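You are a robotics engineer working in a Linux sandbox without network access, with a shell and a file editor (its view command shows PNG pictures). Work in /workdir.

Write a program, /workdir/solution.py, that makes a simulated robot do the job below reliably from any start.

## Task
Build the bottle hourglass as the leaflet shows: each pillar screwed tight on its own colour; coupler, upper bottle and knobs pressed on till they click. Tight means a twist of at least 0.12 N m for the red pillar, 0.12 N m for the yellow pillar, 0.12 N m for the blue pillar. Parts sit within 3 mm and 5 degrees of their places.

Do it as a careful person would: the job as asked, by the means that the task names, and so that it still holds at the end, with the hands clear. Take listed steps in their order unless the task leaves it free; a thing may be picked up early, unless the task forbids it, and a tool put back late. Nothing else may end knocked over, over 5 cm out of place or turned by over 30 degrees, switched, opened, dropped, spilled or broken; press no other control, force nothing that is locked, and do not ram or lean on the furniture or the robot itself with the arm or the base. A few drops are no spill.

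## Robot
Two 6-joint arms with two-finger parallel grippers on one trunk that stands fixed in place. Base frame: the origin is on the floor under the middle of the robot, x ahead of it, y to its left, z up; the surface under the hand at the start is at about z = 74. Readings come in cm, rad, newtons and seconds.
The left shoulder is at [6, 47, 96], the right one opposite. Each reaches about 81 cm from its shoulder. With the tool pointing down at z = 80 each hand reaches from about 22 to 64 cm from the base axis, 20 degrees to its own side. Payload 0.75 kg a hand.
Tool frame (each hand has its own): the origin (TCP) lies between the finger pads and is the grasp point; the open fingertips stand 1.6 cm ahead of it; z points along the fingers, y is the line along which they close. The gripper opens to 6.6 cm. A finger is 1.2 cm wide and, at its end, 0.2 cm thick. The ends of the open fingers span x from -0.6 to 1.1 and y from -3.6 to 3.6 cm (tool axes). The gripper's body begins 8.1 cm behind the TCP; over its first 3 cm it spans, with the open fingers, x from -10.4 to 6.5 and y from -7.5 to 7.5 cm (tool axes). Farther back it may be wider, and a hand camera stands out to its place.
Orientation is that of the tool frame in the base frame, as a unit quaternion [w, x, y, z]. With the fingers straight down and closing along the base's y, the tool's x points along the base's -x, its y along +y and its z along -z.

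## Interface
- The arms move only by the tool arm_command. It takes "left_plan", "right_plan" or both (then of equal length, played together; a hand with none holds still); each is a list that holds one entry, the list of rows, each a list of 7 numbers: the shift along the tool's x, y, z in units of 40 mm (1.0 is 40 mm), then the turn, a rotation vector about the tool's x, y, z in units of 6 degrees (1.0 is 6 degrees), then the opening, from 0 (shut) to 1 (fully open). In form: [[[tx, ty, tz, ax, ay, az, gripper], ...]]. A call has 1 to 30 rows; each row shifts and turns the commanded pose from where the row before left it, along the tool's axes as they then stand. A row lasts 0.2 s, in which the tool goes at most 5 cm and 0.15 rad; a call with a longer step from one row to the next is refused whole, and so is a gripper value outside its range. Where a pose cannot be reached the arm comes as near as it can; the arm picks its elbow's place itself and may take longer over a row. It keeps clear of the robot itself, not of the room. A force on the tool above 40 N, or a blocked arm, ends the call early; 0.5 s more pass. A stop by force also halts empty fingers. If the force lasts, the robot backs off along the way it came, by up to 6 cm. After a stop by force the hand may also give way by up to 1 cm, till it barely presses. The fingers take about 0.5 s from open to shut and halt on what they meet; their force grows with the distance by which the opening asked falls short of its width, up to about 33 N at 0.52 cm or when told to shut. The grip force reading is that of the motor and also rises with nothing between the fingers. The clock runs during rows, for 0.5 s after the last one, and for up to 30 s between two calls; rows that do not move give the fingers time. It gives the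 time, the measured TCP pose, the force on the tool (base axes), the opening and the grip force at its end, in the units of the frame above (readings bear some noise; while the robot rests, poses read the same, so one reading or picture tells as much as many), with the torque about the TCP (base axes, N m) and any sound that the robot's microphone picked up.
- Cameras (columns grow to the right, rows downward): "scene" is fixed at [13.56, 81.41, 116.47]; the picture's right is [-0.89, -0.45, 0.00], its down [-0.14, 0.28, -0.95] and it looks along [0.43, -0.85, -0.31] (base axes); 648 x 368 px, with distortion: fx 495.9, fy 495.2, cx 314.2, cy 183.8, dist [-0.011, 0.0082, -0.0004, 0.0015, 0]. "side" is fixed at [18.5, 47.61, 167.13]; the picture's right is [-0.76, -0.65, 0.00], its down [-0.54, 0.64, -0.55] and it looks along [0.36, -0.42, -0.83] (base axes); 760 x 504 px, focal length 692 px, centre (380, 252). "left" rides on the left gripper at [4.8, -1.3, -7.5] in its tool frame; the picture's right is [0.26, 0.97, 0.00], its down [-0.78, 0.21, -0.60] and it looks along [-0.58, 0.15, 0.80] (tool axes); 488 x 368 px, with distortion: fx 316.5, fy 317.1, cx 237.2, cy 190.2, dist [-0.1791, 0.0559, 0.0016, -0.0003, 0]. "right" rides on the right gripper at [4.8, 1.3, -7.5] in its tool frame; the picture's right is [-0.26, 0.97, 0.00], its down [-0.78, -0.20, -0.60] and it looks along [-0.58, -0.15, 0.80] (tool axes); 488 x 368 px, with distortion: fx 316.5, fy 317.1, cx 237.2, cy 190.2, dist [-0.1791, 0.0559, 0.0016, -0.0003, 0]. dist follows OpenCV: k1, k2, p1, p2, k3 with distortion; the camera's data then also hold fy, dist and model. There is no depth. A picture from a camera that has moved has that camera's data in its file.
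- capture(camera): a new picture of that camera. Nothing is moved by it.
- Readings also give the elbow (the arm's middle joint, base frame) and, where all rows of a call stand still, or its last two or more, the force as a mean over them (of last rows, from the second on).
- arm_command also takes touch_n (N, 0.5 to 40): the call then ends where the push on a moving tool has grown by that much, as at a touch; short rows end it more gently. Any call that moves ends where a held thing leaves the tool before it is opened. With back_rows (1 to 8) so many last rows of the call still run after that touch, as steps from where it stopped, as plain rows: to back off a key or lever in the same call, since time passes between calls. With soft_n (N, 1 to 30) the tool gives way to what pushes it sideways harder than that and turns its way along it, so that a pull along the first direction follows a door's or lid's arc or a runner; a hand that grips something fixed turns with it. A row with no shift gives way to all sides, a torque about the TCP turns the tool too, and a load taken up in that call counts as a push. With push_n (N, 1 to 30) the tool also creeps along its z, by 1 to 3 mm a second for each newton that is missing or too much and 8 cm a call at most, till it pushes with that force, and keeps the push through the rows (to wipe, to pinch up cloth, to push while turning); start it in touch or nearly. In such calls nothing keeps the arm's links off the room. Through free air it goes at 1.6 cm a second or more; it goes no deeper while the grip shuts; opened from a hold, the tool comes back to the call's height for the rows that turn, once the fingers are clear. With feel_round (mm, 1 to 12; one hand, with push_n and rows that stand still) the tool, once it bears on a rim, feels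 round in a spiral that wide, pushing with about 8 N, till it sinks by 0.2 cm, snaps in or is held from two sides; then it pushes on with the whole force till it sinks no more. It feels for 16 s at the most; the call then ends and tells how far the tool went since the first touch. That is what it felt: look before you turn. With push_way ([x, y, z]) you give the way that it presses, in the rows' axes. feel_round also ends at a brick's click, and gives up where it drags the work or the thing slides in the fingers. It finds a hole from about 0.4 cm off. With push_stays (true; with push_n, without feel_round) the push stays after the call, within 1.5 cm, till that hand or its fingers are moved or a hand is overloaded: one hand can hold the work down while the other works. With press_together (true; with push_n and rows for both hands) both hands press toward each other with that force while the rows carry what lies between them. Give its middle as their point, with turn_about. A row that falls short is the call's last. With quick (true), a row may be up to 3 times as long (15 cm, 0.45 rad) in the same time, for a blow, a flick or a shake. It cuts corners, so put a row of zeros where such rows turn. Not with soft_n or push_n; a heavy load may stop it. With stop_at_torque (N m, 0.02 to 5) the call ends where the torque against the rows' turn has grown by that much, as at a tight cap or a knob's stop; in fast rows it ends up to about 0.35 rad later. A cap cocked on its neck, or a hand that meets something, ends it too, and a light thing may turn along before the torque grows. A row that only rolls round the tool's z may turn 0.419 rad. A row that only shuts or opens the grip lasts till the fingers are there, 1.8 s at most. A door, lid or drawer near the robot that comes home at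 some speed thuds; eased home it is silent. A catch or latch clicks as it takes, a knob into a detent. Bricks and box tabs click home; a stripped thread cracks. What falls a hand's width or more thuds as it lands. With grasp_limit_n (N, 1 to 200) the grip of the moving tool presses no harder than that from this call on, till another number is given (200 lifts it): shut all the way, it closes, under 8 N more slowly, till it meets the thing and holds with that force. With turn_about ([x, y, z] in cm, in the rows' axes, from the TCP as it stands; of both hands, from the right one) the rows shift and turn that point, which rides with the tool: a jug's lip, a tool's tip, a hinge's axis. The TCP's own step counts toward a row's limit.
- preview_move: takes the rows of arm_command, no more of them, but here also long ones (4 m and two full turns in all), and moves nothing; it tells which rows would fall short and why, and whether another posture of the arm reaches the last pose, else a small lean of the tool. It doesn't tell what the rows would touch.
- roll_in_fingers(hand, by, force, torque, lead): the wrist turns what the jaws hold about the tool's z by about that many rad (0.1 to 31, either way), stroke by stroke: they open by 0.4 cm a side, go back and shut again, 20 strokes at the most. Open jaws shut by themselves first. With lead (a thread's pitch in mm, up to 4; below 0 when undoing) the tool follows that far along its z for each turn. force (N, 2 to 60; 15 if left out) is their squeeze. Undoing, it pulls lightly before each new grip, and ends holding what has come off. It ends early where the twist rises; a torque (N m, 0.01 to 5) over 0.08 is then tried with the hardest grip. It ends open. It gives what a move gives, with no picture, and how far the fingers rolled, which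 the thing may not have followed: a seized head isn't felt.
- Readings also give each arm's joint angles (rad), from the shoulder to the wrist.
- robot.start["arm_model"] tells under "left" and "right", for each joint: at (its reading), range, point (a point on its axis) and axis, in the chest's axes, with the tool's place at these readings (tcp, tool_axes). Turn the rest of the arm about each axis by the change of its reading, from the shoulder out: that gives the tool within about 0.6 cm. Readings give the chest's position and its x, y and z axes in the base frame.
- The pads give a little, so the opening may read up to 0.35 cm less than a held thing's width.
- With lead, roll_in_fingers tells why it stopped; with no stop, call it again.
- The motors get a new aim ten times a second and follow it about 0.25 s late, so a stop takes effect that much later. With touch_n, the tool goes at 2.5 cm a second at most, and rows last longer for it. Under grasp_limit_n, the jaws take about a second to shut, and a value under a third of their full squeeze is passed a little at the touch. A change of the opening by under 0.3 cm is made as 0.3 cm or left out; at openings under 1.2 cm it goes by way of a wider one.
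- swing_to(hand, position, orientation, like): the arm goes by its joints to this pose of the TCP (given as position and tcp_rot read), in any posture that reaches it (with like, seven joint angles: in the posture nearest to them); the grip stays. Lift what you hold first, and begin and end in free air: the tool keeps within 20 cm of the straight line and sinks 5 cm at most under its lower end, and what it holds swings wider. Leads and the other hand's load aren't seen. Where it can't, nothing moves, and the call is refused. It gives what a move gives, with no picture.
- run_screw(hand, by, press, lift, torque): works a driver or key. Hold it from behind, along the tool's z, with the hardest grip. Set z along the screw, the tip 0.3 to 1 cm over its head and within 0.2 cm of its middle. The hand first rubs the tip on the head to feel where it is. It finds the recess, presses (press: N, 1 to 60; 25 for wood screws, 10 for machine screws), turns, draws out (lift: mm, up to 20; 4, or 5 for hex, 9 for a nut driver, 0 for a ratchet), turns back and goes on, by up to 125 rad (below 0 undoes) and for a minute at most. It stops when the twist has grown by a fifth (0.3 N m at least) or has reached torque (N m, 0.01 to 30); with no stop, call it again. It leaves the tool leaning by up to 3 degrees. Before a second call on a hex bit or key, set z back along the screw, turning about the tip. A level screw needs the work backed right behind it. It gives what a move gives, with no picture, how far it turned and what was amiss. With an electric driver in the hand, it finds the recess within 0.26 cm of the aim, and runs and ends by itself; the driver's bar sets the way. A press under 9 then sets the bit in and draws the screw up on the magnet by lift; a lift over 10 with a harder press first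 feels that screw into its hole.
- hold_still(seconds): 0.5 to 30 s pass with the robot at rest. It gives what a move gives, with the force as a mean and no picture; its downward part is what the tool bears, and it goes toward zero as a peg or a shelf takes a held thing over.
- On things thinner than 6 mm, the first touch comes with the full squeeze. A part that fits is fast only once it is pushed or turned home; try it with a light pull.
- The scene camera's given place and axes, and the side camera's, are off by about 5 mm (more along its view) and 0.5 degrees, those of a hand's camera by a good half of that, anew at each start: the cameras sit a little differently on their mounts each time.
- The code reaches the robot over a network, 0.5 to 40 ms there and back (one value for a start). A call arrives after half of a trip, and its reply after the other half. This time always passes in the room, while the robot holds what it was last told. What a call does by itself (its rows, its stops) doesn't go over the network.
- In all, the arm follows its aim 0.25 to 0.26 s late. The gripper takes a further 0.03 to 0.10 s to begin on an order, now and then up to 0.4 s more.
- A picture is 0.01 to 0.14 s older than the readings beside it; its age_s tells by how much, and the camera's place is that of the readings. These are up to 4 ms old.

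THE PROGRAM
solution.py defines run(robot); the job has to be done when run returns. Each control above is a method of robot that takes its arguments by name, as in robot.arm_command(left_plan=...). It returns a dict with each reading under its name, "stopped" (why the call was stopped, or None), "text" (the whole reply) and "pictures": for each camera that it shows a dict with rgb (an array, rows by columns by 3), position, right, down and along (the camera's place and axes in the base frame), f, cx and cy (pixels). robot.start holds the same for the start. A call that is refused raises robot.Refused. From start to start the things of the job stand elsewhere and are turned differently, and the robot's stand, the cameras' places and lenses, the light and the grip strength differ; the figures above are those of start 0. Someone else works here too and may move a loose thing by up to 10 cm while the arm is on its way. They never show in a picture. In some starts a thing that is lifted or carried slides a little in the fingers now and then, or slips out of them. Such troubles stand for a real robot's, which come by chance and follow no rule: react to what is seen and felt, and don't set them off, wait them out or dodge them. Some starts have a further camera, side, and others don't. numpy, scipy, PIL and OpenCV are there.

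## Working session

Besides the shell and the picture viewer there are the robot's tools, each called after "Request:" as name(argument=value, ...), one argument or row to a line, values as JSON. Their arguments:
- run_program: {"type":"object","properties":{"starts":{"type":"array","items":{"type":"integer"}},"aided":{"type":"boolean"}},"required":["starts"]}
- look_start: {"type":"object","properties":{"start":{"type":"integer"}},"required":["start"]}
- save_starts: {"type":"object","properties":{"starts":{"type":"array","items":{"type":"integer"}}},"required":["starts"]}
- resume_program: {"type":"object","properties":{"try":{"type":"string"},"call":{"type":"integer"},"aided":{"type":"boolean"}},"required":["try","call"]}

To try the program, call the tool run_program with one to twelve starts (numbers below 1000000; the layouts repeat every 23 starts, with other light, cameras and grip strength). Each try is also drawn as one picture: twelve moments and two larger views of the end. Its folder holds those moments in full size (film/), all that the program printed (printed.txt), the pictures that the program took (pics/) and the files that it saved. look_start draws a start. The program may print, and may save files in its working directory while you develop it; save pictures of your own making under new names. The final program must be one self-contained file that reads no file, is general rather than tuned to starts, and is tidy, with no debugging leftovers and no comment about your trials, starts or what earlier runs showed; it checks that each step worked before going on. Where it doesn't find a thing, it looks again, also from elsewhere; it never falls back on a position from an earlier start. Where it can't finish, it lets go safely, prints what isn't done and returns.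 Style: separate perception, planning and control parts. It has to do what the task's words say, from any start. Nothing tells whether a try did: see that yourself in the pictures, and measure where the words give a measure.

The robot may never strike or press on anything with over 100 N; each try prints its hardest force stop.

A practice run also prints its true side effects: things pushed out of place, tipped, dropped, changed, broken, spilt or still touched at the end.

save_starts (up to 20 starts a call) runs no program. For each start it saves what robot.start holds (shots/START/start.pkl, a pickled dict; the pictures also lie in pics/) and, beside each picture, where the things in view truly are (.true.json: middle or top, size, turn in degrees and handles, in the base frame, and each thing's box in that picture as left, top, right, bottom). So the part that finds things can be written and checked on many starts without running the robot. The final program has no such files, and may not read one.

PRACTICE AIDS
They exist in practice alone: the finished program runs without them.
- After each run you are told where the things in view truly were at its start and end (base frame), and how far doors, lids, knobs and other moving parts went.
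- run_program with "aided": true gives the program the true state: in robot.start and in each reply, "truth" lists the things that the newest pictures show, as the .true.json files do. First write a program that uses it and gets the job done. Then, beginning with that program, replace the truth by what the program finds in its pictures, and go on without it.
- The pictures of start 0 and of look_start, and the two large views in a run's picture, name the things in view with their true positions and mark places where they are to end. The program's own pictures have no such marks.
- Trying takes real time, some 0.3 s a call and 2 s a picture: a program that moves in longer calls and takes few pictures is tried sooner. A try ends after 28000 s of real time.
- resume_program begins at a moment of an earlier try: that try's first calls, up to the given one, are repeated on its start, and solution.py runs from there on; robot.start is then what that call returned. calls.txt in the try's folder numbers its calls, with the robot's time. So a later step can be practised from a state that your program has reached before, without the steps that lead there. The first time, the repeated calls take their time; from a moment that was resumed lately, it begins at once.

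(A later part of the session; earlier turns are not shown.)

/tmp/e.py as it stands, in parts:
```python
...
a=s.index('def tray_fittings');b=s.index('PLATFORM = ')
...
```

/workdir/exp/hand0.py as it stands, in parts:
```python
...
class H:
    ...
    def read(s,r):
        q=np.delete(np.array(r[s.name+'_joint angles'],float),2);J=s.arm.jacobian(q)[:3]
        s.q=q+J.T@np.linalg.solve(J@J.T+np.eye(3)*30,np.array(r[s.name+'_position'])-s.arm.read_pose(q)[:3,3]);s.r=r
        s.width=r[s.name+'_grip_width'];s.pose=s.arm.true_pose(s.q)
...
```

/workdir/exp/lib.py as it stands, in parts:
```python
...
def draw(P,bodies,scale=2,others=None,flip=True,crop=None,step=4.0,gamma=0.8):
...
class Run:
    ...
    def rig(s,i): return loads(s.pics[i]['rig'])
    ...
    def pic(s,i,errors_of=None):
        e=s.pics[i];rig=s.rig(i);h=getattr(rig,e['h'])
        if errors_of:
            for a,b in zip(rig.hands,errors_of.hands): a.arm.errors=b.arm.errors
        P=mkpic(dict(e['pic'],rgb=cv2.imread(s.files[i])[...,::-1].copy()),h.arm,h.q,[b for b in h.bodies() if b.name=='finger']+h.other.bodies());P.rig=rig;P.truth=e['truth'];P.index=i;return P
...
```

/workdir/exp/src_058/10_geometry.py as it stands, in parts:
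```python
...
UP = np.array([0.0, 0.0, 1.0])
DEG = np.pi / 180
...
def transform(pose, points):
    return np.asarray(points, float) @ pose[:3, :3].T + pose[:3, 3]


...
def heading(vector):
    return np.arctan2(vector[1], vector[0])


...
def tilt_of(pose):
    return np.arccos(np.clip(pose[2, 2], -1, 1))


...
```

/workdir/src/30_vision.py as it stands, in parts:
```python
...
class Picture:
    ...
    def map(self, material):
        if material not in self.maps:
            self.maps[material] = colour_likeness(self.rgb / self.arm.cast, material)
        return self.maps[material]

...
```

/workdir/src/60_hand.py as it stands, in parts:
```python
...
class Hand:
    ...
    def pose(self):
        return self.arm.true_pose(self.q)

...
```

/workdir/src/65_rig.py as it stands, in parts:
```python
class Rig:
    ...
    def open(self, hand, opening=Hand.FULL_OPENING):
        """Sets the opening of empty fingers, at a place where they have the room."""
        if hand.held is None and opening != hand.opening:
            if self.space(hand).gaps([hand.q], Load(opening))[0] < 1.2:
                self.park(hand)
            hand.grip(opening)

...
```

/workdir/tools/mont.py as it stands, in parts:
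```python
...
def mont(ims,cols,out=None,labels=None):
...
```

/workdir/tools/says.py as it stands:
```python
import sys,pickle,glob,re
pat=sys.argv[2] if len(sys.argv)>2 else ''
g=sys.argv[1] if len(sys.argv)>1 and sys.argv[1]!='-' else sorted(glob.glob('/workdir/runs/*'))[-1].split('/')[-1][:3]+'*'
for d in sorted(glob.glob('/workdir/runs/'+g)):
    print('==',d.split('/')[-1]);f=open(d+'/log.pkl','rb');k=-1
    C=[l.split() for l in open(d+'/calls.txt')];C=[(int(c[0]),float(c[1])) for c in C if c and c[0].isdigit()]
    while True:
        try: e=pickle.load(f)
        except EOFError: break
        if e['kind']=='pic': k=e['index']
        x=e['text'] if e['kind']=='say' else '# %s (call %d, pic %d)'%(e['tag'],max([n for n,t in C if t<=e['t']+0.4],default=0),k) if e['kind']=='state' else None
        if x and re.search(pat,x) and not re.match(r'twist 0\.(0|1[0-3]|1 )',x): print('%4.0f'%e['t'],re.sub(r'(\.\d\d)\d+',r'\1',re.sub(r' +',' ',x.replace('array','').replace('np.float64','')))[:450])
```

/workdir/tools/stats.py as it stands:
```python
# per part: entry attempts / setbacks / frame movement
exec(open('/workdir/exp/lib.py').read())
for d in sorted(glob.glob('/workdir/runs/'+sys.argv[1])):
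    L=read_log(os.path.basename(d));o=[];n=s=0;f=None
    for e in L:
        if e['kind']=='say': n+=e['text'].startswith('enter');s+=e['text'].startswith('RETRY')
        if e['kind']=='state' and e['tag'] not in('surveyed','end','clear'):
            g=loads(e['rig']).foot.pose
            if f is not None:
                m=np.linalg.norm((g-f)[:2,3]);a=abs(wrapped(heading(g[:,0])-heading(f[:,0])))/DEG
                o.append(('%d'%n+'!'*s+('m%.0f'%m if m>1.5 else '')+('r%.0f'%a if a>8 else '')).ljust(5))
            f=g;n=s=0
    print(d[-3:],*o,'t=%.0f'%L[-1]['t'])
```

View /workdir/runs/061_start937/film.png

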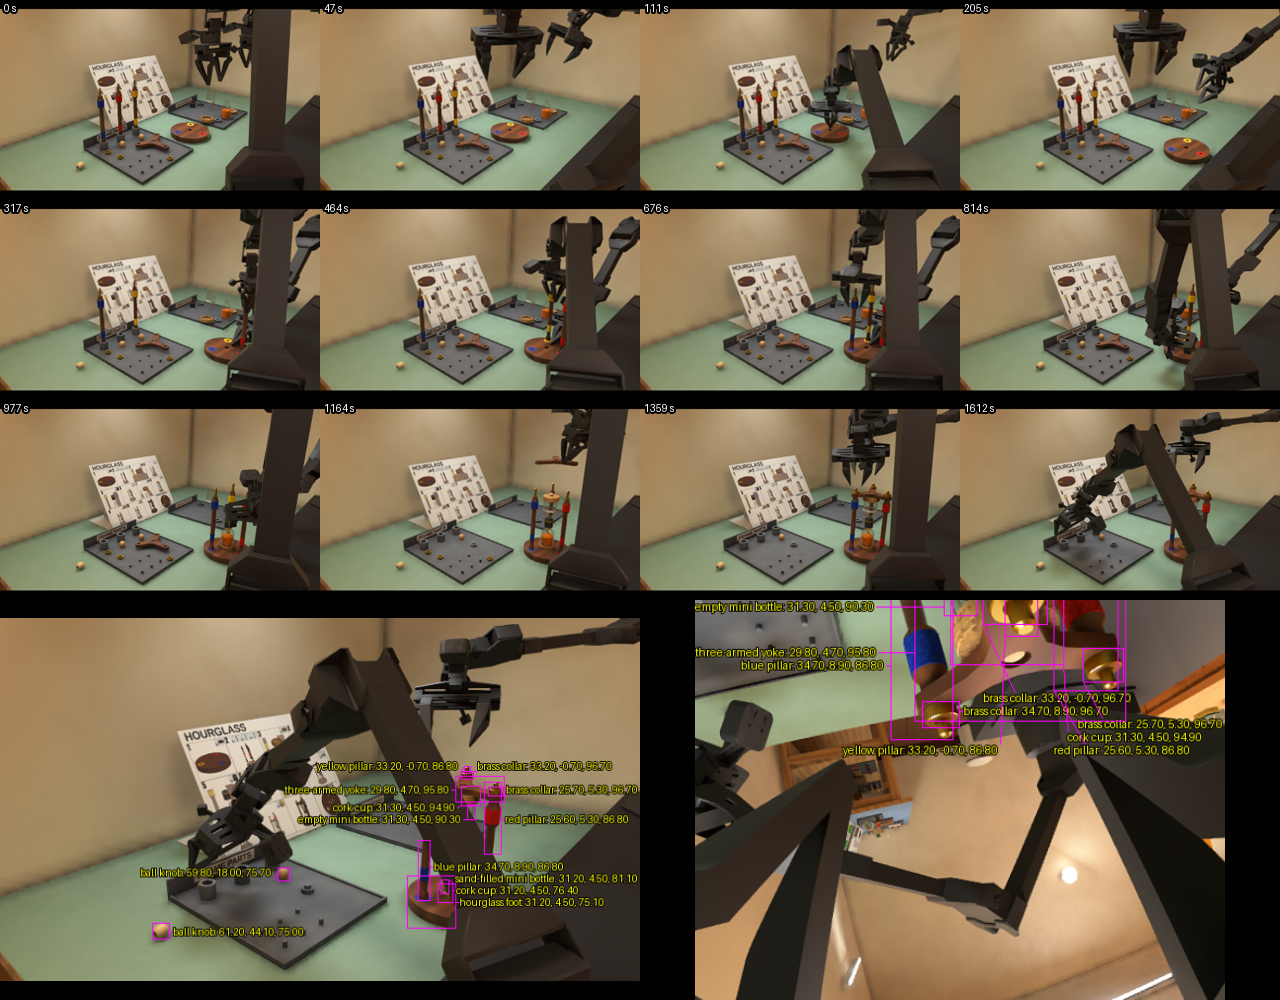

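```bash
cd /workdir; python tools/stats.py '061*' | tail -16; for s in 920 925 931 937 938 940; do python tools/says.py "061_start$s" | grep -v -E 'twist' | grep -B4 -A1 -E 'RETRY the (right|left) arm|RETRY there is no|RETRY the lower' | cut -c1-150; echo; done
```

```text
920 1!    1     1     1     1     1     1     1     1     1     1     1     1     1     3     t=1561
921 4!    2     1     1     1     1     1     1     1     1     1     1     1     1     1     t=1643
922 1     1     1     1     1     1     1     1     1     1     1     1     1     1     1     t=1562
924 1     1     2     1     1     1     1     1     1     1     1     1     1     1     1     t=1484
925 1     1     2     1     1     1     1     1     1     1     1     1     1     1     1!    t=1545
926 2     1     2     1     1     1     1     1     1     1     1     1     1     1     1     t=1550
931 1     2     12!!!!! 1     1     1     1     1     1     1     1     1     1     1     1     t=1689
933 1     1     1     1     1     1     1     1     1     1     1     1     1     1     1     t=1578
934 2     1     3     1     1     1     1     1     1     1     1     1     1     1     2     t=1613
937 2     1!    1     1!    1     1     1     1     1!    1     1     1     t=1612
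938 1     1     1!    1     1     1     1     1     1     1     1     1     1     1     1     t=1450
940 1     1     1     1!    1     1     1     1     1     1     1     1     1     1     1     t=1575
 255 seated red pillar 0.78 [-0.01 0. 0.08] 1.44
 267 sight [(453, 0.83)]
 271 holder [-3.1 -6.4 25. ] [ 1.74 -1.22 2.85]
 360 sight [(978, 0.79)]
 362 RETRY there is no free way for the right hand
 362 TRUTH red pillar [] []

1473 took knob on the blue pillar 2.08 2.0 5 0.48
1481 sight [(29, 0.64), (103, 0.66)]
1481 bring [ 0.23 -0.38 -0.21 0.01 0. 0. ]
1486 SETBACK the right arm fell short
1486 RETRY the right arm fell short
1488 sight [(45, 0.72), (102, 0.66)]

 701 enter [-0.11 -0.08 0. ] [-0.13 -0.09 0.02]
 703 stir [ 0.04 -0.1 -0.01] [ 2.8 -14.7 -0.2]
 704 RETRY the blue pillar does not go onto its seat
 726 SETBACK the left arm fell short
 726 RETRY the left arm fell short
 727 SETBACK the left arm fell short
 727 RETRY the left arm fell short
 738 neighbours []

 420 press 2.0 [0.03 0.08 0.03] [ 7.7 -7.2 -3. ] 1.22 
 424 sight [(334, 0.74), (409, 0.78)]
 424 seated yellow pillar 0.77 [ 0. -0.18 0.02] 0.87
 431 SETBACK the right arm fell short
 431 RETRY the right arm fell short
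 436 sight [(460, 0.8)]
--
 730 took lower cup 0.33 0.4 28 0.81
 740 find_in_fingers 0.35
 740 sight [(94, 0.75), (266, 0.68)]
 740 bring [ 0.14 -0.43 0.4 -0.19 0.01 -0. ]
 752 RETRY the lower cup cannot be seated as it is held
 758 neighbours []

 517 bring [ 0.58 0.86 0.24 0.05 -0.03 0. ]
 519 sight [(81, 0.88), (171, 0.74)]
 519 bring [ 0.1 0.1 -0.07 0. 0. -0. ]
 528 SETBACK the right arm fell short
 528 RETRY the right arm fell short
 530 sight [(81, 0.85), (171, 0.7)]

 722 bring [ 0.05 -0.33 0.23 -0.12 -0.01 0. ]
 730 find_in_fingers 0.45
 730 sight [(325, 0.7), (331, 0.65)]
 730 bring [-0.03 0.36 -0.11 -0.09 -0.02 -0. ]
 743 RETRY the lower cup cannot be seated as it is held
 750 neighbours []
```

```bash
cd /workdir; cat src/60_hand.py src/65_rig.py
```

```text
# ======================================================================================
# Control
# ======================================================================================

class Setback(Exception):
    """A move did not go as planned; the step that made it may be tried again."""


class NoWay(Setback):
    """A move was not begun, since no free way was found for it."""


class Refusal(Setback):
    """The robot did not take a move."""


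class JointPlay:
    """How the soft joints trail their aims: they sag, and friction holds them within a band."""

    STIFFNESS = np.array([80, 250, 230, 55, 72, 20])
    # Per joint, in mrad: a constant, the sag per N m, the friction and its rise per N m; then a
    # further constant and friction that hold only round the present posture.
    TYPICAL = np.array([[0, 0, 4.8, 0, 0, 0], [0, 2.92, 2.8, 1.37, 0, 0], [0, 2.5, 5, 1, 0, 0],
                        [0, 25, 2.4, 4, 0, 0], [1, 7, 2.5, 2, 0, 0], [0, 0, 4.3, 0, 0, 0]]) / 1000
    SPREAD = np.array([[1, 1, 2, 1, 1, 1.5], [2, 0.3, 2, 0.3, 2, 1.5], [2, 0.4, 2.5, 0.4, 2, 1.5],
                       [1, 15, 1, 4, 5, 3], [2, 3, 1, 2, 3, 2], [1, 1, 1.5, 1, 2, 2]]) / 1000
    NOISE = np.array([1.5, 1.8, 2, 5, 4, 5]) / 1000

    def __init__(self, arm):
        self.arm = arm
        self.terms = self.TYPICAL.copy()
        self.covariance = np.array([np.diag(row ** 2) for row in self.SPREAD])

    def features(self, q, way, exerted=0):
        torques, ones = self.arm.gravity_torques(q), np.ones(6)
        return np.c_[ones, torques, -way, -way * np.abs(torques - exerted), ones, -way]

    def aim_for(self, q, way, force=(0, 0, 0)):
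        """The aim that brings the joints to q, moving this way, with the hand exerting a force."""
        exerted = self.arm.jacobian(q)[:3].T @ force / 100
        return q - np.sum(self.features(q, way, exerted) * self.terms, axis=1) + exerted / self.STIFFNESS

    def learn(self, q, aim, runs):
        """Takes in the end of a free move, with the signed lengths of the joints' last runs."""
        kept = np.r_[np.ones(4), np.full(2, 0.97 * np.exp(-np.abs(runs).max()))]
        self.terms *= kept
        for j, features in enumerate(self.features(q, np.sign(runs))):
            covariance = self.covariance[j] * np.outer(kept, kept) + np.diag((1 - kept ** 2) * self.SPREAD[j] ** 2)
            surprise, spread = q[j] - aim[j] - features @ self.terms[j], covariance @ features
            noise = self.NOISE[j] ** 2 + (0.008 * np.exp(-abs(runs[j]) / 0.005)) ** 2 + (surprise / 4) ** 2
            self.terms[j] += spread * surprise / (features @ spread + noise)
            self.covariance[j] = covariance - np.outer(spread, spread) / (features @ spread + noise)


class Hand:
    """Moves one hand to true poses, making up for its arm's sag and friction."""

    FULL_OPENING = 6.6

    def __init__(self, robot, name, start):
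        self.robot, self.name = robot, name
        self.arm = ArmModel(name, start)
        self.play = JointPlay(self.arm)
        self.opening = self.FULL_OPENING
        self.way = np.zeros(6)
        self.other = self.held = self.hold = None
        self.gripped, self.attempts, self.way_out, self.heard = 0.0, 0, [], ""
        self.take_readings(start)
        self.aim = self.play.aim_for(self.q, self.way)
        self.goal = self.q

    @property
    def pose(self):
        return self.arm.true_pose(self.q)

    @property
    def load(self):
        if self.held is None:
            return Load(self.opening)
        return Load(self.width, self.held.shape, self.hold, max(tilt_of(self.held.pose), self.held.lean) + 0.1)

    @property
    def clicked(self):
        return "snap" in self.heard or "click" in self.heard

    def bodies(self):
        return self.arm.bodies(self.q, self.width)

    def take_readings(self, reply):
        """The position reading is finer than the joint readings and is used to sharpen them."""
        q = np.delete(np.array(reply[self.name + "_joint angles"], float), 2)
        jacobian = self.arm.jacobian(q)[:3]
        miss = np.array(reply[self.name + "_position"]) - self.arm.read_pose(q)[:3, 3]
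        self.q = q + jacobian.T @ np.linalg.solve(jacobian @ jacobian.T + 30 * np.eye(3), miss)
        self.width = reply[self.name + "_grip_width"]
        self.force = np.array(reply[self.name + "_wrist_force"])
        self.twist = reply[self.name + "_wrist_torque"][2]
        self.reply = reply
        if self.held is not None:
            self.held.pose = self.pose @ self.hold

    def call(self, control, **arguments):
        try:
            self.take_readings(control(**arguments))
        except self.robot.Refused as refusal:
            raise Refusal(f"the {self.name} arm refused a move: {refusal}") from refusal
        self.other.take_readings(self.reply)
        self.heard += str(self.reply.get("heard", ""))
        if self.reply["stopped"]:
            for hand in (self, self.other):
                hand.aim = hand.goal = hand.q
        for hand in (self, self.other):
            if hand.held is not None and hand.width < max(hand.gripped - 0.6, 0.4 * hand.gripped):
                lost, hand.held = hand.held, None
                lost.pose = resting(lost.shape, np.eye(3), lost.middle, TABLE)
                raise Setback(f"the {lost.name} slipped out of the fingers")
        if self.reply["stopped"]:
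            raise Setback(f"the {self.name} arm was {self.reply['stopped']}")
        if "out of reach" in self.reply["text"]:
            self.aim, self.goal = self.play.aim_for(self.q, self.way), self.q
            raise Setback(f"the {self.name} arm fell short")

    def play_aims(self, aims, **options):
        """Sends joint aims as rows, one each."""
        for first in range(0, len(aims), 30):
            rows = []
            for aim in aims[first:first + 30]:
                step = inverse(self.arm.read_pose(self.aim)) @ self.arm.read_pose(aim)
                rows.append([*step[:3, 3] / 4, *turn_vector(step[:3, :3]) / (6 * DEG),
                             self.opening / self.FULL_OPENING])
                self.aim = aim
            self.call(self.robot.arm_command, **{self.name + "_plan": [np.array(rows).tolist()]}, **options)

    def swing(self, route):
        """Goes through postures by the joints, in free air.

        Rows keep it to that way. The robot's own swing, which may take another, is used for the last bit alone:
        it sets the aim anew.
        """
        stops, q = [self.goal, *route[:-1]], route[-1]
        travel = q - stops[-1]
        stops += [q - 0.3 * travel / np.abs(travel).max()] if np.abs(travel).max() > 0.5 else []
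        if len(stops) > 1:
            self.follow([p for a, b in zip(stops, stops[1:]) for p in np.linspace(a, b, int(np.abs(b - a).max() / 0.06) + 2)[1:]], 4.0)
            self.check_posture()
        aim = self.play.aim_for(q, np.sign(travel))
        pose = self.arm.read_pose(aim)
        try:
            self.call(self.robot.swing_to, hand=self.name, position=pose[:3, 3].tolist(), like=np.insert(aim, 2, 0).tolist(),
                      orientation=np.roll(Rotation.from_matrix(pose[:3, :3]).as_quat(), 1).tolist())
        except Refusal:
            self.play_aims(self.paced(list(np.linspace(self.aim, aim, 8)), 3.0))
        self.aim, self.goal, self.way = aim, q, np.sign(travel)
        self.check_posture()
        self.play.learn(self.q, self.aim, travel)

    def check_posture(self):
        if np.abs(self.q - self.goal)[[0, 1, 2, 4]].max() > 0.15:
            self.aim, self.goal = self.arm.nearest_reading(self.arm.read_pose(self.aim), self.q), self.q
            raise Setback(f"the {self.name} arm did not reach its posture")

    def follow(self, postures, pace=2.5, force=None):
        """Goes through postures at a pace in cm a row; a move without force teaches the model of the play."""
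        aims, last, run = [self.aim], self.q, np.zeros(6)
        for q in postures:
            way = np.where(np.abs(q - last) > 0.001, np.sign(q - last), self.way)
            run = np.where(way == self.way, run, 0) + np.abs(q - last)
            self.way, last = way, q
            aims.append(self.play.aim_for(q, way, np.zeros(3) if force is None else force))
        self.play_aims(self.paced(aims, pace))
        self.goal = postures[-1]
        if force is None:
            self.play.learn(self.q, self.aim, self.way * run)

    def paced(self, aims, pace):
        """Spreads a chain of aims over rows that keep to the pace."""
        poses = [self.arm.read_pose(aim) for aim in aims]
        steps = [difference(b, a) for a, b in zip(poses, poses[1:])]
        rows = [max(np.linalg.norm(s[:3]) / pace, np.linalg.norm(s[3:]) / 0.13, np.abs(b - a).max() / 0.22, 0.01)
                for s, a, b in zip(steps, aims, aims[1:])]
        times = np.r_[0, np.cumsum(rows)]
        ticks = np.linspace(0, times[-1], int(np.ceil(times[-1])) + 1)[1:]
        return list(np.array([np.interp(ticks, times, column) for column in np.transpose(aims)]).T)

    def move(self, *poses, **options):
        """Goes along straight lines through poses."""
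        postures = self.arm.line(self.goal, poses, 0.3)
        if postures is None:
            raise Setback(f"the {self.name} arm cannot follow the line")
        self.follow(postures, **options)

    def poses_at(self, postures, motion=np.eye(4)):
        return [motion @ self.arm.true_pose(q) for q in postures]

    def go_in(self, way_out, motion=np.eye(4)):
        """Enters a tight spot backwards along the postures of a way out, which has moved by a motion."""
        self.way_out = self.poses_at(way_out, motion)
        self.move(*self.way_out[::-1], pace=1.0)

    def withdraw(self):
        """Leaves a tight spot by the way that was laid down for it."""
        if self.way_out:
            nearest = np.argmin([np.linalg.norm(pose[:3, 3] - self.pose[:3, 3]) for pose in self.way_out])
            offset = self.pose @ inverse(self.way_out[nearest])
            self.goal = self.q
            self.move(*[offset @ pose for pose in self.way_out[min(nearest + 1, len(self.way_out) - 1):]], pace=1.0)
            self.way_out = []

    def home_in(self, pose, tolerance):
        """Corrects the hand's place, with less and less demand."""
        for allowed in tolerance * np.array([1, 1, 2.5, 3]):
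            if np.linalg.norm((self.pose - pose)[:3, 3]) > allowed:
                self.goal = self.q
                self.move(pose, pace=0.6)

    def stirring(self, point):
        """The slight turn about a point of the hand that keeps all joints running while it sinks by 1 cm.

        A joint that barely moves sticks, and the hand then neither finds its way nor gives.
        """
        jacobian = self.arm.jacobian(self.q)
        jacobian[:3] += np.cross(jacobian[3:].T, self.pose[:3, :3] @ point).T
        turns = np.array(list(itertools.product(*np.outer([0.03, 0.03, 0.06], np.linspace(-1, 1, 7)))))
        runs = np.c_[np.tile(-UP, (len(turns), 1)), turns] @ np.linalg.inv(jacobian).T
        doubts = np.linalg.norm(jacobian[:2], axis=0) * 0.004 * np.exp(-np.abs(runs) / 0.01)
        return turns[np.argmin(np.sum(doubts ** 2, axis=1) + turns ** 2 @ [0.8, 0.8, 0.2])]

    def land(self, pose, point, depth):
        """Brings a point of the hand straight down through its place at a pose, and on by a depth.

        It halts just over that place and, if it has strayed, comes down anew.
        """
        spot, stir = transform(pose, point), self.stirring(point)
        poses = [shifted(turned_about(pose, spot, turn(stir * min(drop, 0.2))), -drop * UP)
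                 for drop in (-0.85, -0.55, -0.22, 0.1, depth)]
        for left in reversed(range(5)):
            for stretch, pace in ((poses[:1], 0.8), (poses[1:3], 0.4)):
                self.goal = self.q
                self.move(*stretch, pace=pace)
            stray = (transform(self.pose, point) - spot) * [1, 1, 0]
            say('land', stray, transform(self.pose, point)[2] - spot[2])
            if np.linalg.norm(stray) < 0.09 or not left:
                break
            poses = [shifted(pose, -0.4 * stray) for pose in poses]
        self.move(*poses[3:], pace=0.5, force=np.zeros(3))

    def work_in(self, pose, point, force, sway):
        """Pushes down at a pose with a force, swaying about a point of the hand."""
        spot, stir = transform(pose, point), self.stirring(point)
        self.goal = self.q
        self.move(*[turned_about(pose, spot, turn(stir * sway * side)) for side in (-1, 1, 0)], pace=0.5, force=-force * UP)

    def push(self, pose, force):
        """Pushes straight down at a pose with a force."""
        q = self.arm.nearest_reading(inverse(self.arm.stand(self.arm.errors)) @ pose, self.q) - self.arm.errors[:6]
        self.way = np.clip(self.arm.jacobian(q)[:3].T @ (-force * UP) / 30, -1, 1)
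        self.play_aims(self.paced([self.aim, self.play.aim_for(q, self.way, -force * UP)], 0.4))
        self.goal = self.q

    def relax(self):
        """Lets the joints' aims go back to where the hand stands."""
        self.way, self.goal = np.zeros(6), self.q
        self.play_aims(self.paced([self.aim, self.play.aim_for(self.q, self.way)], 0.8))

    def roll(self, angles):
        """Turns the wrist about the fingers' direction, by one angle a row."""
        self.play_aims([self.aim - np.r_[np.zeros(5), self.arm.side * angle] for angle in np.cumsum(angles)])
        self.goal = np.r_[self.goal[:5], self.q[5]]

    def roll_to(self, angle):
        """Turns the wrist to an angle from its middle."""
        way = angle + self.arm.side * self.aim[5]
        count = int(abs(way) / 0.4) + 1
        self.roll(np.full(count, way / count))

    def grip(self, opening, limit=200):
        self.opening = float(np.clip(opening, 0, self.FULL_OPENING))
        self.play_aims([self.aim] * (3 if limit > 100 else 5), grasp_limit_n=limit)

    def shoot(self):
        data = self.robot.capture(camera=self.name)["pictures"][self.name]
        fingers = [body for body in self.bodies() if body.name == "finger"]
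        return Picture(data, self.arm, self.q, fingers + self.other.bodies())


class Rig:
    """Both hands, and what is known of the things round them.

    The frame is the foot with all that is on it; loose are the pillars and knobs that are not yet tight or clicked.
    """

    UNSEEN = Body("all that may stand on the table", box((18, 100), (-80, 80), (0, 99)), np.eye(4))

    def __init__(self, robot):
        self.left, self.right = self.hands = [Hand(robot, name, robot.start) for name in ("left", "right")]
        self.left.other, self.right.other = self.right, self.left
        self.calibration = Calibration([hand.arm for hand in self.hands])
        self.foot, self.setbacks = Body("foot", FOOT), 0
        self.parts = leaflet(self.foot)
        self.frame, self.trays, self.unseen = [self.foot], [], [self.UNSEEN]
        self.loose = {part for part in self.parts if part.shape in (KNOB, *PILLARS.values())}

    @property
    def things(self):
        return [body for body in [self.foot, *self.trays, *self.parts] if body.pose is not None]

    def hand_for(self, part):
        return self.left if part.side == LEFT else self.right

    def space(self, hand, without=(), alone=False):
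        things = [body for body in self.things if body is not hand.held and body not in without]
        things += [Body("cage", CAGE, self.foot.pose)] * (len(self.frame) > 2)
        return Space(hand.arm, ROOM + self.unseen + things + ([] if alone else hand.other.bodies()), 0.25 * min(self.setbacks, 3))

    def travel(self, hand, q, beyond=(), first=True):
        """Swings a hand through free air to a posture.

        If it has the first right, the other one makes way, also for the postures beyond.
        """
        if first and Space(hand.arm, hand.other.bodies()).gaps([q, *beyond], hand.load, False).min() < Space.FAR:
            self.park(hand.other)
        route = self.space(hand).route(hand.goal, q, hand.load)
        if route is None and first:
            self.park(hand.other)
            route = self.space(hand).route(hand.goal, q, hand.load)
        if route is None:
            raise NoWay(f"there is no free way for the {hand.name} hand")
        hand.swing(route)

    def park(self, hand):
        spot = np.array([30, 33 * hand.arm.side, 108])
        q = hand.arm.nearest_posture(make_pose(spot, leaning(heading(spot - hand.arm.shoulder), 70 * DEG)), np.zeros(6))
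        hand.withdraw()
        if np.abs(q - hand.goal).max() > 0.1:
            self.travel(hand, q, first=False)

    def open(self, hand, opening=Hand.FULL_OPENING):
        """Sets the opening of empty fingers, at a place where they have the room."""
        if hand.held is None and opening != hand.opening:
            if self.space(hand).gaps([hand.q], Load(opening))[0] < 1.2:
                self.park(hand)
            hand.grip(opening)

    def view(self, hand, target, distance, swerve=0, elevation=60, roll=0):
        """A picture of a place, or None if the hand cannot take it so."""
        self.open(hand)
        q = nearest_view(self.space(hand, alone=True), np.array(target, float), distance, swerve, elevation, roll, hand.load)
        if q is None:
            return None
        try:
            self.travel(hand, q)
        except NoWay:
            return None
        return hand.shoot()

    def move_frame(self, foot_pose):
        motion = foot_pose @ np.linalg.inv(self.foot.pose)
        for body in self.frame:
            body.pose = motion @ body.pose
```

```bash
cd /workdir; python tools/says.py "061_start931" | grep -v -E 'twist' | awk '$1>560 && $1<800' | cut -c1-130; cat tools/part.py
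```

```text
 570 sight [(968, 0.8), (471, 0.71)]
 575 land [-0.01 -0.15 0. ] 0.27
 577 land [-0.01 -0.01 0. ] 0.30
 578 enter [-0.06 -0.02 0. ] [-0.01 -0.1 0.02]
 580 stir [ 0.08 -0.11 0.01] [ 1.1 -11.7 1.3]
 585 sight [(936, 0.81), (463, 0.72)]
 588 land [ 0.03 -0.01 0. ] 0.25
 589 enter [-0.07 -0.04 0. ] [-0.05 -0.1 -0.02]
 591 stir [ 0.08 -0.05 -0.03] [ 1.4 -11.8 0.5]
 596 sight [(932, 0.81), (469, 0.71)]
 599 land [-0.08 0.02 0. ] 0.21
 600 enter [-0.14 0.01 0. ] [-0.11 -0.1 -0.01]
 602 stir [ 0.09 -0.06 -0.04] [ 1.8 -12.1 1.8]
 604 RETRY the blue pillar does not go onto its seat
 616 sight [(125, 0.88), (187, 0.78)]
 616 bring [ 0.13 0.07 -0.1 -0. -0. -0. ]
 625 sight [(1020, 0.8), (466, 0.7)]
 629 land [-0.03 -0.08 0. ] 0.25
 630 enter [-0.06 -0.02 0. ] [-0.03 -0.17 0.01]
 632 stir [ 0.07 -0.16 -0.03] [ 2.3 -11.9 -0.1]
 637 sight [(1044, 0.79), (467, 0.7)]
 640 land [ 0.04 -0.18 0. ] 0.28
 643 land [-0.05 -0. 0. ] 0.22
 644 enter [-0.08 -0.06 0. ] [-0.18 -0.11 -0.04]
 646 stir [ 0.01 -0.16 -0.05] [ 2. -11.8 0. ]
 651 sight [(1019, 0.79), (462, 0.74)]
 654 land [ 0.02 -0.07 0. ] 0.27
 655 enter [-0.2 -0.04 -0. ] [-0.24 -0.1 -0. ]
 657 stir [-0.13 -0.09 -0.01] [ 1. -11.8 0.5]
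 658 RETRY the blue pillar does not go onto its seat
 661 sight [(131, 0.91), (190, 0.76)]
 661 bring [ 0.17 -0.09 0.02 -0. 0.01 -0. ]
 670 sight [(927, 0.8), (476, 0.7)]
 674 land [-0.08 -0. 0. ] 0.08
 675 enter [-0.06 -0.03 0. ] [-0.1 -0.09 -0.01]
 677 stir [ 0.14 -0.06 -0.04] [ 1.6 -14.3 0.8]
 682 sight [(915, 0.79), (481, 0.71)]
 686 land [-0.06 -0.04 0. ] 0.24
 687 enter [-0.09 0.03 -0. ] [-0.15 0.03 -0.08]
 688 stir [ 0.07 0.03 -0.1 ] [ 1. -10.4 0.2]
 693 sight [(910, 0.8), (479, 0.72)]
 697 land [-0.08 -0.08 0. ] 0.25
 700 land [0.01 0.05 0. ] 0.17
 701 enter [-0.11 -0.08 0. ] [-0.13 -0.09 0.02]
 703 stir [ 0.04 -0.1 -0.01] [ 2.8 -14.7 -0.2]
 704 RETRY the blue pillar does not go onto its seat
 726 SETBACK the left arm fell short
 726 RETRY the left arm fell short
 727 SETBACK the left arm fell short
 727 RETRY the left arm fell short
 738 neighbours []
 748 took blue pillar 1.25 1.3 12 0.61
 756 sight [(104, 0.87), (228, 0.76)]
 756 bring [ 0.02 -0. -0.01 -0. 0.02 0. ]
 765 sight [(1031, 0.8), (538, 0.74)]
 769 land [-0.08 -0.11 0. ] 0.22
 772 land [0.01 0.06 0. ] 0.21
 773 enter [-0.06 -0.02 0. ] [ 0.02 -0.11 0.03]
 775 stir [ 0.08 -0.15 0.01] [ 0.9 -11.3 0.6]
 780 sight [(1037, 0.8), (526, 0.76)]
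 783 land [-0.02 -0.11 0. ] 0.18
 786 land [-0.1 0.02 0. ] 0.14
 789 land [-0.03 0.01 0. ] 0.14
 790 enter [-0.08 -0. 0. ] [-0.05 -0.06 -0.03]
 791 stir [ 0.07 -0.08 -0.04] [ 0.9 -12.2 -0.2]
 796 sight [(1017, 0.8), (529, 0.77)]
# part.py RUN partindex t0 t1 [half] [n]: crops round a part (model as known after the next picture's fit)
exec(open('/workdir/exp/lib.py').read())
R=Run(sys.argv[1]);k=int(sys.argv[2]);a,b=map(float,sys.argv[3:5]);half=float(sys.argv[5]) if len(sys.argv)>5 else 2.5;n=int(sys.argv[6]) if len(sys.argv)>6 else 10
ims=[];L=[]
for i in [p['index'] for p in R.pics if a<=p['t']<=b][:n]:
    P=R.pic(i);c=P.rig.parts[k]
    if c.pose is None: continue
    ims.append(draw(P,[c],3,P.rig.things,crop=(c.middle,half,280)));L.append(f"{i} {R.pics[i]['h']} {R.pics[i]['t']} t{tilt_of(c.pose)/DEG:.0f}")
mont(ims,5,'/workdir/v/a.png',L)
```

```bash
cd /workdir; cat > exp/q1.py <<'E'
exec(open('/workdir/exp/lib.py').read())
R=Run(sys.argv[1]);k=int(sys.argv[2]);a,b=map(float,sys.argv[3:5])
ims=[];L=[]
for i in [p['index'] for p in R.pics if a<=p['t']<=b][:15]:
    P=R.pic(i);c=P.rig.parts[k]
    tip=transform(c.pose,0.0*UP)
    ims.append(draw(P,[c,P.rig.foot],3,P.rig.things,crop=(tip,1.8,280)));L.append(f"{i} {R.pics[i]['h']} {R.pics[i]['t']} t{tilt_of(c.pose)/DEG:.1f}")
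    seat=P.rig.foot.pose@c.seat
    print(i,R.pics[i]['h'],R.pics[i]['t'],(tip-seat[:3,3]).round(2),(c.pose[:2,2]/DEG).round(1),P.rig.foot.pose[:3,3].round(2),round(heading(P.rig.foot.pose[:3,0])/DEG,1))
mont(ims,5,'/workdir/v/a.png',L)
E
python exp/q1.py 061_start931 2 565 660; python tools/says.py "061_start931" | grep -v -E 'twist' | awk '$1>795 && $1<830' | cut -c1-130; cat src/70_looking.py
```

```text
96 right 568.0 [-0.05  0.27  0.63] [ 0.3 -0.5] [31.64  4.6  73.78] 41.0
97 right 570.5 [-0.05  0.29  0.6 ] [ 0.3 -0.6] [31.64  4.6  73.78] 41.0
98 left 570.5 [-0.05  0.29  0.6 ] [ 0.3 -0.6] [31.64  4.6  73.78] 41.0
99 right 582.3 [ 0.07 -0.04  0.95] [-0.5 -0.2] [31.54  4.53 73.95] 40.6
100 right 584.8 [ 0.05 -0.05  0.99] [-0.5 -0.2] [31.54  4.53 73.95] 40.6
101 left 584.8 [ 0.05 -0.05  0.99] [-0.5 -0.2] [31.54  4.53 73.95] 40.6
102 right 593.3 [0.08 0.13 1.02] [-0.3 -0.2] [31.53  4.46 73.94] 40.6
103 right 595.7 [0.06 0.1  1.07] [-0.3 -0.2] [31.53  4.46 73.94] 40.6
104 left 595.7 [0.06 0.1  1.07] [-0.3 -0.2] [31.53  4.46 73.94] 40.6
105 left 616.0 [-2.97 -0.76  2.34] [-0.2 -0.5] [31.56  4.49 73.95] 40.6
106 right 622.0 [0.06 0.09 0.94] [-0.5 -0.1] [31.71  4.56 73.8 ] 40.8
107 right 624.8 [0.08 0.11 0.89] [-0.5 -0.1] [31.71  4.56 73.8 ] 40.8
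108 left 624.8 [0.08 0.11 0.89] [-0.5 -0.1] [31.71  4.56 73.8 ] 40.8
109 right 633.8 [0.05 0.2  1.08] [-0.1 -0.3] [31.68  4.57 73.85] 40.9
110 right 636.7 [0.04 0.11 1.13] [ 0.  -0.3] [31.68  4.57 73.85] 40.9
 796 sight [(1017, 0.8), (529, 0.77)]
 800 land [ 0.04 -0.03 0. ] 0.24
 801 enter [-0.1 0.07 -0. ] [-0.07 0.02 0.01]
 803 stir [-0.1 0.04 -0.42] [ 1.7 -13.4 -1.8]
 804 press 2.0 [-0.11 0.04 0.03] [ 1.1 -11.9 -2.5] 1.25 
 809 sight [(582, 0.8), (389, 0.8)]
 809 seated blue pillar 0.79 [0.01 0.12 0.03] 0.42
 815 sight [(411, 0.74)]
 819 holder [-4.7 -5.1 22.1] [ 0.8 -4.04 2.79]


HIGH_VIEWS = ((0, 55, 0), (30, 50, 40), (0, 65, 90), (20, 70, 150), (0, 40, 0), (-30, 50, -40), (0, 65, -90))
LOW_VIEWS = ((0, 45, 0), (40, 35, 20), (-30, 35, -20), (0, 55, 90), (10, 70, -140), (0, 70, 150))
CLOSE_VIEWS = ((25, 45, 0), (-25, 45, 0), (0, 60, 0), (0, 35, 0), (0, 75, 150), (50, 35, 0), (-50, 35, 0))
ROUND_VIEWS = ((55, 35, 0), (-55, 35, 0), (0, 80, 150))
UNSURE = 0.36
OWN_CAMERA = np.array([0.01] * 3 + [0.02 * DEG] * 3)


def calibrate(rig, hand, views, distance, moved=False):
    """Looks at the foot from several sides, which tells where it is and how the arm errs; gives the sightings' count."""
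    foot, calibration, count = rig.foot, rig.calibration, 0
    for view in views:
        picture = rig.view(hand, [50, -4, 76] if foot.pose is None else foot.middle, distance, *view)
        pose = None if picture is None else find_foot(picture, rig.frame[1:])
        if pose is None:
            continue
        if foot.pose is None:
            foot.pose = pose
        if (moved or not calibration.places
                or calibration.knows(hand.arm) and np.linalg.norm((pose - calibration.foot_pose)[:3, 3]) > 4):
            calibration.new_place(pose)
            moved = False
        rig.move_frame(pose)
        count += calibration.add(picture, [foot], rig.frame)
        rig.move_frame(calibration.foot_pose)
    return count


def find_frame(rig, hand):
    """Looks for the frame till it is seen, farther and farther from where it last stood."""
    if calibrate(rig, hand, HIGH_VIEWS[:2], 24, moved=True):
        return
    for target in itertools.product((50, 34, 62), (0, -18, 18), [TABLE]):
        picture = rig.view(hand, target, 30)
        pose = None if picture is None else find_foot(picture, rig.frame[1:])
        if pose is not None:
            rig.foot.pose = pose if rig.foot.pose is None else rig.foot.pose
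            rig.move_frame(pose)
            if calibrate(rig, hand, HIGH_VIEWS[:2], 24, moved=True):
                return
    raise Setback("the foot is not to be seen")


def overview(rig, hand, area, swerve=0):
    """Pictures that cover an area of the table."""
    ticks = [np.linspace(low + 7, high - 7, int((high - low) / 17) + 1) for low, high in area]
    pictures = []
    for k, x in enumerate(ticks[0]):
        for y in ticks[1][::1 - 2 * (k % 2)]:
            reach = np.hypot(x - hand.arm.shoulder[0], y - hand.arm.shoulder[1])
            pictures.append(rig.view(hand, [x, y, 75], 28, swerve, np.clip(112 - reach, 42, 75) - abs(swerve) / 3))
    return [picture for picture in pictures if picture is not None]


def survey(rig, hand):
    """Finds the tray and the parts on a hand's side."""
    side = hand.arm.side
    area, tray = [(31, 71), sorted((2 * side, 50 * side))], []
    missing = [part for part in rig.parts if part.side == side]
    for swerve in (0, 25, -25):
        pictures = overview(rig, hand, area, swerve)
        if not tray:
            tray = find_tray(pictures, side, rig.things)
            rig.trays += tray
            hand.arm.cast = colour_cast(pictures, tray[0]) if tray else hand.arm.cast
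        find_parts(pictures, missing, area, rig.things)
        missing = [part for part in missing if part.pose is None]
        if tray and not missing:
            break


def sight_neighbours(rig, pictures, part):
    """Fits the tray and the loose parts close to a part to its pictures, so that the gaps between them are known."""
    groups = [[body for body in rig.trays if body.pose[1, 3] * side > 0] for side in (LEFT, RIGHT)]
    groups += [[other] for other in rig.things if other in rig.parts and other not in (part, *rig.frame)]
    guesses = [Guess(bodies, np.array([0.2, 0.2, 0.01, 0.001, 0.001, 0.006]), part.middle) for bodies in groups
               if any(body.shape.distance(transform(inverse(body.pose), part.middle[None])) < 6 for body in bodies)]
    before = {body: body.pose for guess in guesses for body in guess.bodies}
    Fit(pictures, [Guess([part], STILL)] + guesses, rig.things).run()
    say('neighbours', [(g.bodies[0].name[:6], len(g.support), round(float(share_found(g)), 2), (g.bodies[0].pose - before[g.bodies[0]])[:3, 3]) for g in guesses])
    for body in [body for guess in guesses if share_found(guess) < LIKELY for body in guess.bodies]:
        body.pose = before[body]


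def look_closely(rig, hand, part):
    """Whether a loose part is where it was thought to be; if so, its pose is now known closely."""
    def take(views, count):
        shots = (rig.view(hand, part.middle, 11 + 0.7 * part.shape.height, *view) for view in views)
        return list(itertools.islice(filter(None, shots), count))

    pictures = take(np.roll(CLOSE_VIEWS, -rig.setbacks, axis=0), 2)
    found = len(pictures) > 0 and examine(pictures, part, rig.things) > 0.5
    if found and part.shape is KNOB and tilt_of(part.pose) > 0.1:
        found = examine(pictures + take(ROUND_VIEWS, 3), part, rig.things) > 0.5
    if found:
        sight_neighbours(rig, pictures, part)
    return found


def confirm(rig, hand, part):
    """Looks closely at a part that has been spotted; other parts thought to lie there are forgotten if it is."""
    mistaken = {other: other.pose for other in rig.things
                if other in rig.parts and other not in (part, *rig.frame) and overlaps(other, [part])}
    for other in mistaken:
        other.pose = None
    if look_closely(rig, hand, part):
        return True
    for other, pose in mistaken.items():
        other.pose = pose
    return False


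def search(rig, hand, part):
    """Finds a loose part: where it was last seen, round that place, or anywhere."""
    areas = [[(24, 72), sorted((-6 * part.side, 50 * part.side))], [(24, 72), (-26, 26)]]
    if part.pose is not None:
        if confirm(rig, hand, part):
            return
        areas.insert(0, [(middle - 16, middle + 16) for middle in part.middle[:2]])
    for area, swerve in zip(areas + areas, [0] * len(areas) + [25] * len(areas)):
        part.pose = None
        rig.unseen = [Body("the lost part", box((18, 100), (-80, 80), (0, TRAY_FLOOR + part.shape.height)), np.eye(4))]
        try:
            pictures = overview(rig, hand, area, swerve)
        finally:
            rig.unseen = []
        for things in (rig.things, rig.frame + rig.trays):
            find_parts(pictures, [part], area, things)
            if part.pose is not None and confirm(rig, hand, part):
                return
    part.pose = None
    raise Setback(f"the {part.name} is not to be seen")


def sight_part(rig, hand, part):
    """Finds a loose part just ahead of the fingers; gives the motion by which it is off."""
    before, guess = part.pose, Guess([part], np.array([0.4, 0.4, 0.12, 0.01, 0.01, 0.02]))
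    picture = hand.shoot()
    for reach in (28, 2):
        Fit([picture], [guess], rig.things, OWN_CAMERA).run(reach)
    if share_found(guess) < 0.35:
        part.pose = before
        if len(guess.support) > 25:
            raise Setback(f"the {part.name} is no longer where it was")
    return part.pose @ inverse(before)


def find_in_fingers(pictures, hand, things, spread):
    """Tries the held part turned in the fingers and slid down in them, and keeps what suits the pictures best."""
    part, pinch, axes = hand.held, transform(hand.pose, FINGERTIPS), hand.pose[:3, :3]
    down, start = unit(axes[:, 1] * axes[2, 1] - UP), hand.pose @ hand.hold
    trials = [Guess([Body(part.name, part.shape, shifted(turned_about(start, pinch, turn(axes[:, 1] * angle * DEG)), slide * down))],
                    spread, pinch, axes)
              for angle in (0, -7, 7, -15, 15, -26, 26) for slide in np.arange(0, part.shape.height / 7, 0.8)]
    for guess in trials:
        copies = [copy.copy(picture) for picture in pictures]
        for reach in (16, 2):
            Fit(copies, [guess], [body for body in things if body is not part], OWN_CAMERA).run(reach)
    part.pose = max(trials, key=lambda guess: np.sum(guess.support - 0.35)).bodies[0].pose


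def sight_frame(rig, hand, watched=(), loose=()):
    """Measures the frame, loose parts on it and what the hand holds, all as they lie to that hand.

    `watched` are pictures by the other hand. It gives the guesses, the frame's first.
    """
    pictures = [hand.shoot(), *watched]
    cameras = np.array([OWN_CAMERA] + [1.5 * Fit.CAMERA_SPREAD] * len(watched))
    rig.move_frame(make_pose([*rig.foot.pose[:2, 3], TABLE], about_z(heading(rig.foot.pose[:, 0]))))
    guesses = [Guess(list(dict.fromkeys([*rig.frame, *loose])), np.array([0.35, 0.35, 0.1, 0.003, 0.003, 0.03]))]
    held = []
    if hand.held is not None:
        turns = [0.02, 0.06, 0.02] if hand.held.shape is not KNOB else [0.1 if watched else 0.003] * 3
        held = [Guess([hand.held], np.array([0.2, 0.05, 0.2, *turns]), hand.pose[:3, 3], hand.pose[:3, :3])]
    for reach in (28, 2):
        Fit(pictures, guesses + held, rig.things, cameras).run(reach)
    if held and share_found(held[0]) < 0.5:
        say('find_in_fingers', share_found(held[0]))
        find_in_fingers(pictures, hand, rig.things, held[0].spread)
        Fit(pictures, guesses + held, rig.things, cameras).run(2)
    if loose:
        guesses[0].bodies = [body for body in rig.frame if body not in loose]
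        guesses += [Guess([body], np.array([0.15, 0.15, 0.3, 0.02, 0.02, 0.02])) for body in loose]
        Fit(pictures, guesses + held, rig.things, cameras).run(12)
    if held and share_found(held[0]) > UNSURE:
        hand.hold = inverse(hand.pose) @ hand.held.pose
    say('sight', [(len(g.support), round(float(share_found(g)), 2)) for g in guesses + held])
    return guesses + held


def watch(rig, hand, postures):
    """Pictures by the other hand, from those of the postures that it can reach while this one keeps still."""
    pictures = []
    for q in postures:
        try:
            rig.travel(hand.other, q, first=False)
        except NoWay:
            continue
        pictures.append(hand.other.shoot())
    return pictures


def plan_watching(rig, hand, part):
    """Where the other hand can watch the lower end of a part without standing in this one's way out.

    A knob is watched from below, since only its hole shows how it leans.
    """
    rig.open(hand.other)
    far = hand.arm.nearest_posture(hand.way_out[-1], hand.q) if hand.way_out else None
    room = rig.space(hand.other).bodies + ([] if far is None else hand.arm.bodies(far, hand.FULL_OPENING))
    rim = transform(part.pose, part.shape.points[part.shape.points[:, 2] < 1.1])
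    occluders = hand.bodies() + opaque([body for body in rig.things if body is not part])
    for elevations in [(-30, -18)] * (part.shape is KNOB and part is hand.held) + [(15, 30, 45)]:
        postures = watching_postures(Space(hand.other.arm, room), np.vstack([rim, rim - 0.4 * UP]), occluders,
                                     hand.other.load, elevations)
        if postures:
            break
    return postures


def sight_load(rig, hand):
    """Measures the frame and the hold on a part, and gives the frame's guess.

    Where the hand's own picture leaves the hold in doubt, the other hand looks too.
    """
    hold = hand.hold
    frame, load = sight_frame(rig, hand)
    if share_found(load) < 0.5:
        hand.hold, hand.held.pose = hold, hand.pose @ hold
        frame = sight_frame(rig, hand, watch(rig, hand, plan_watching(rig, hand, hand.held)))[0]
        rig.park(hand.other)
    return frame
```

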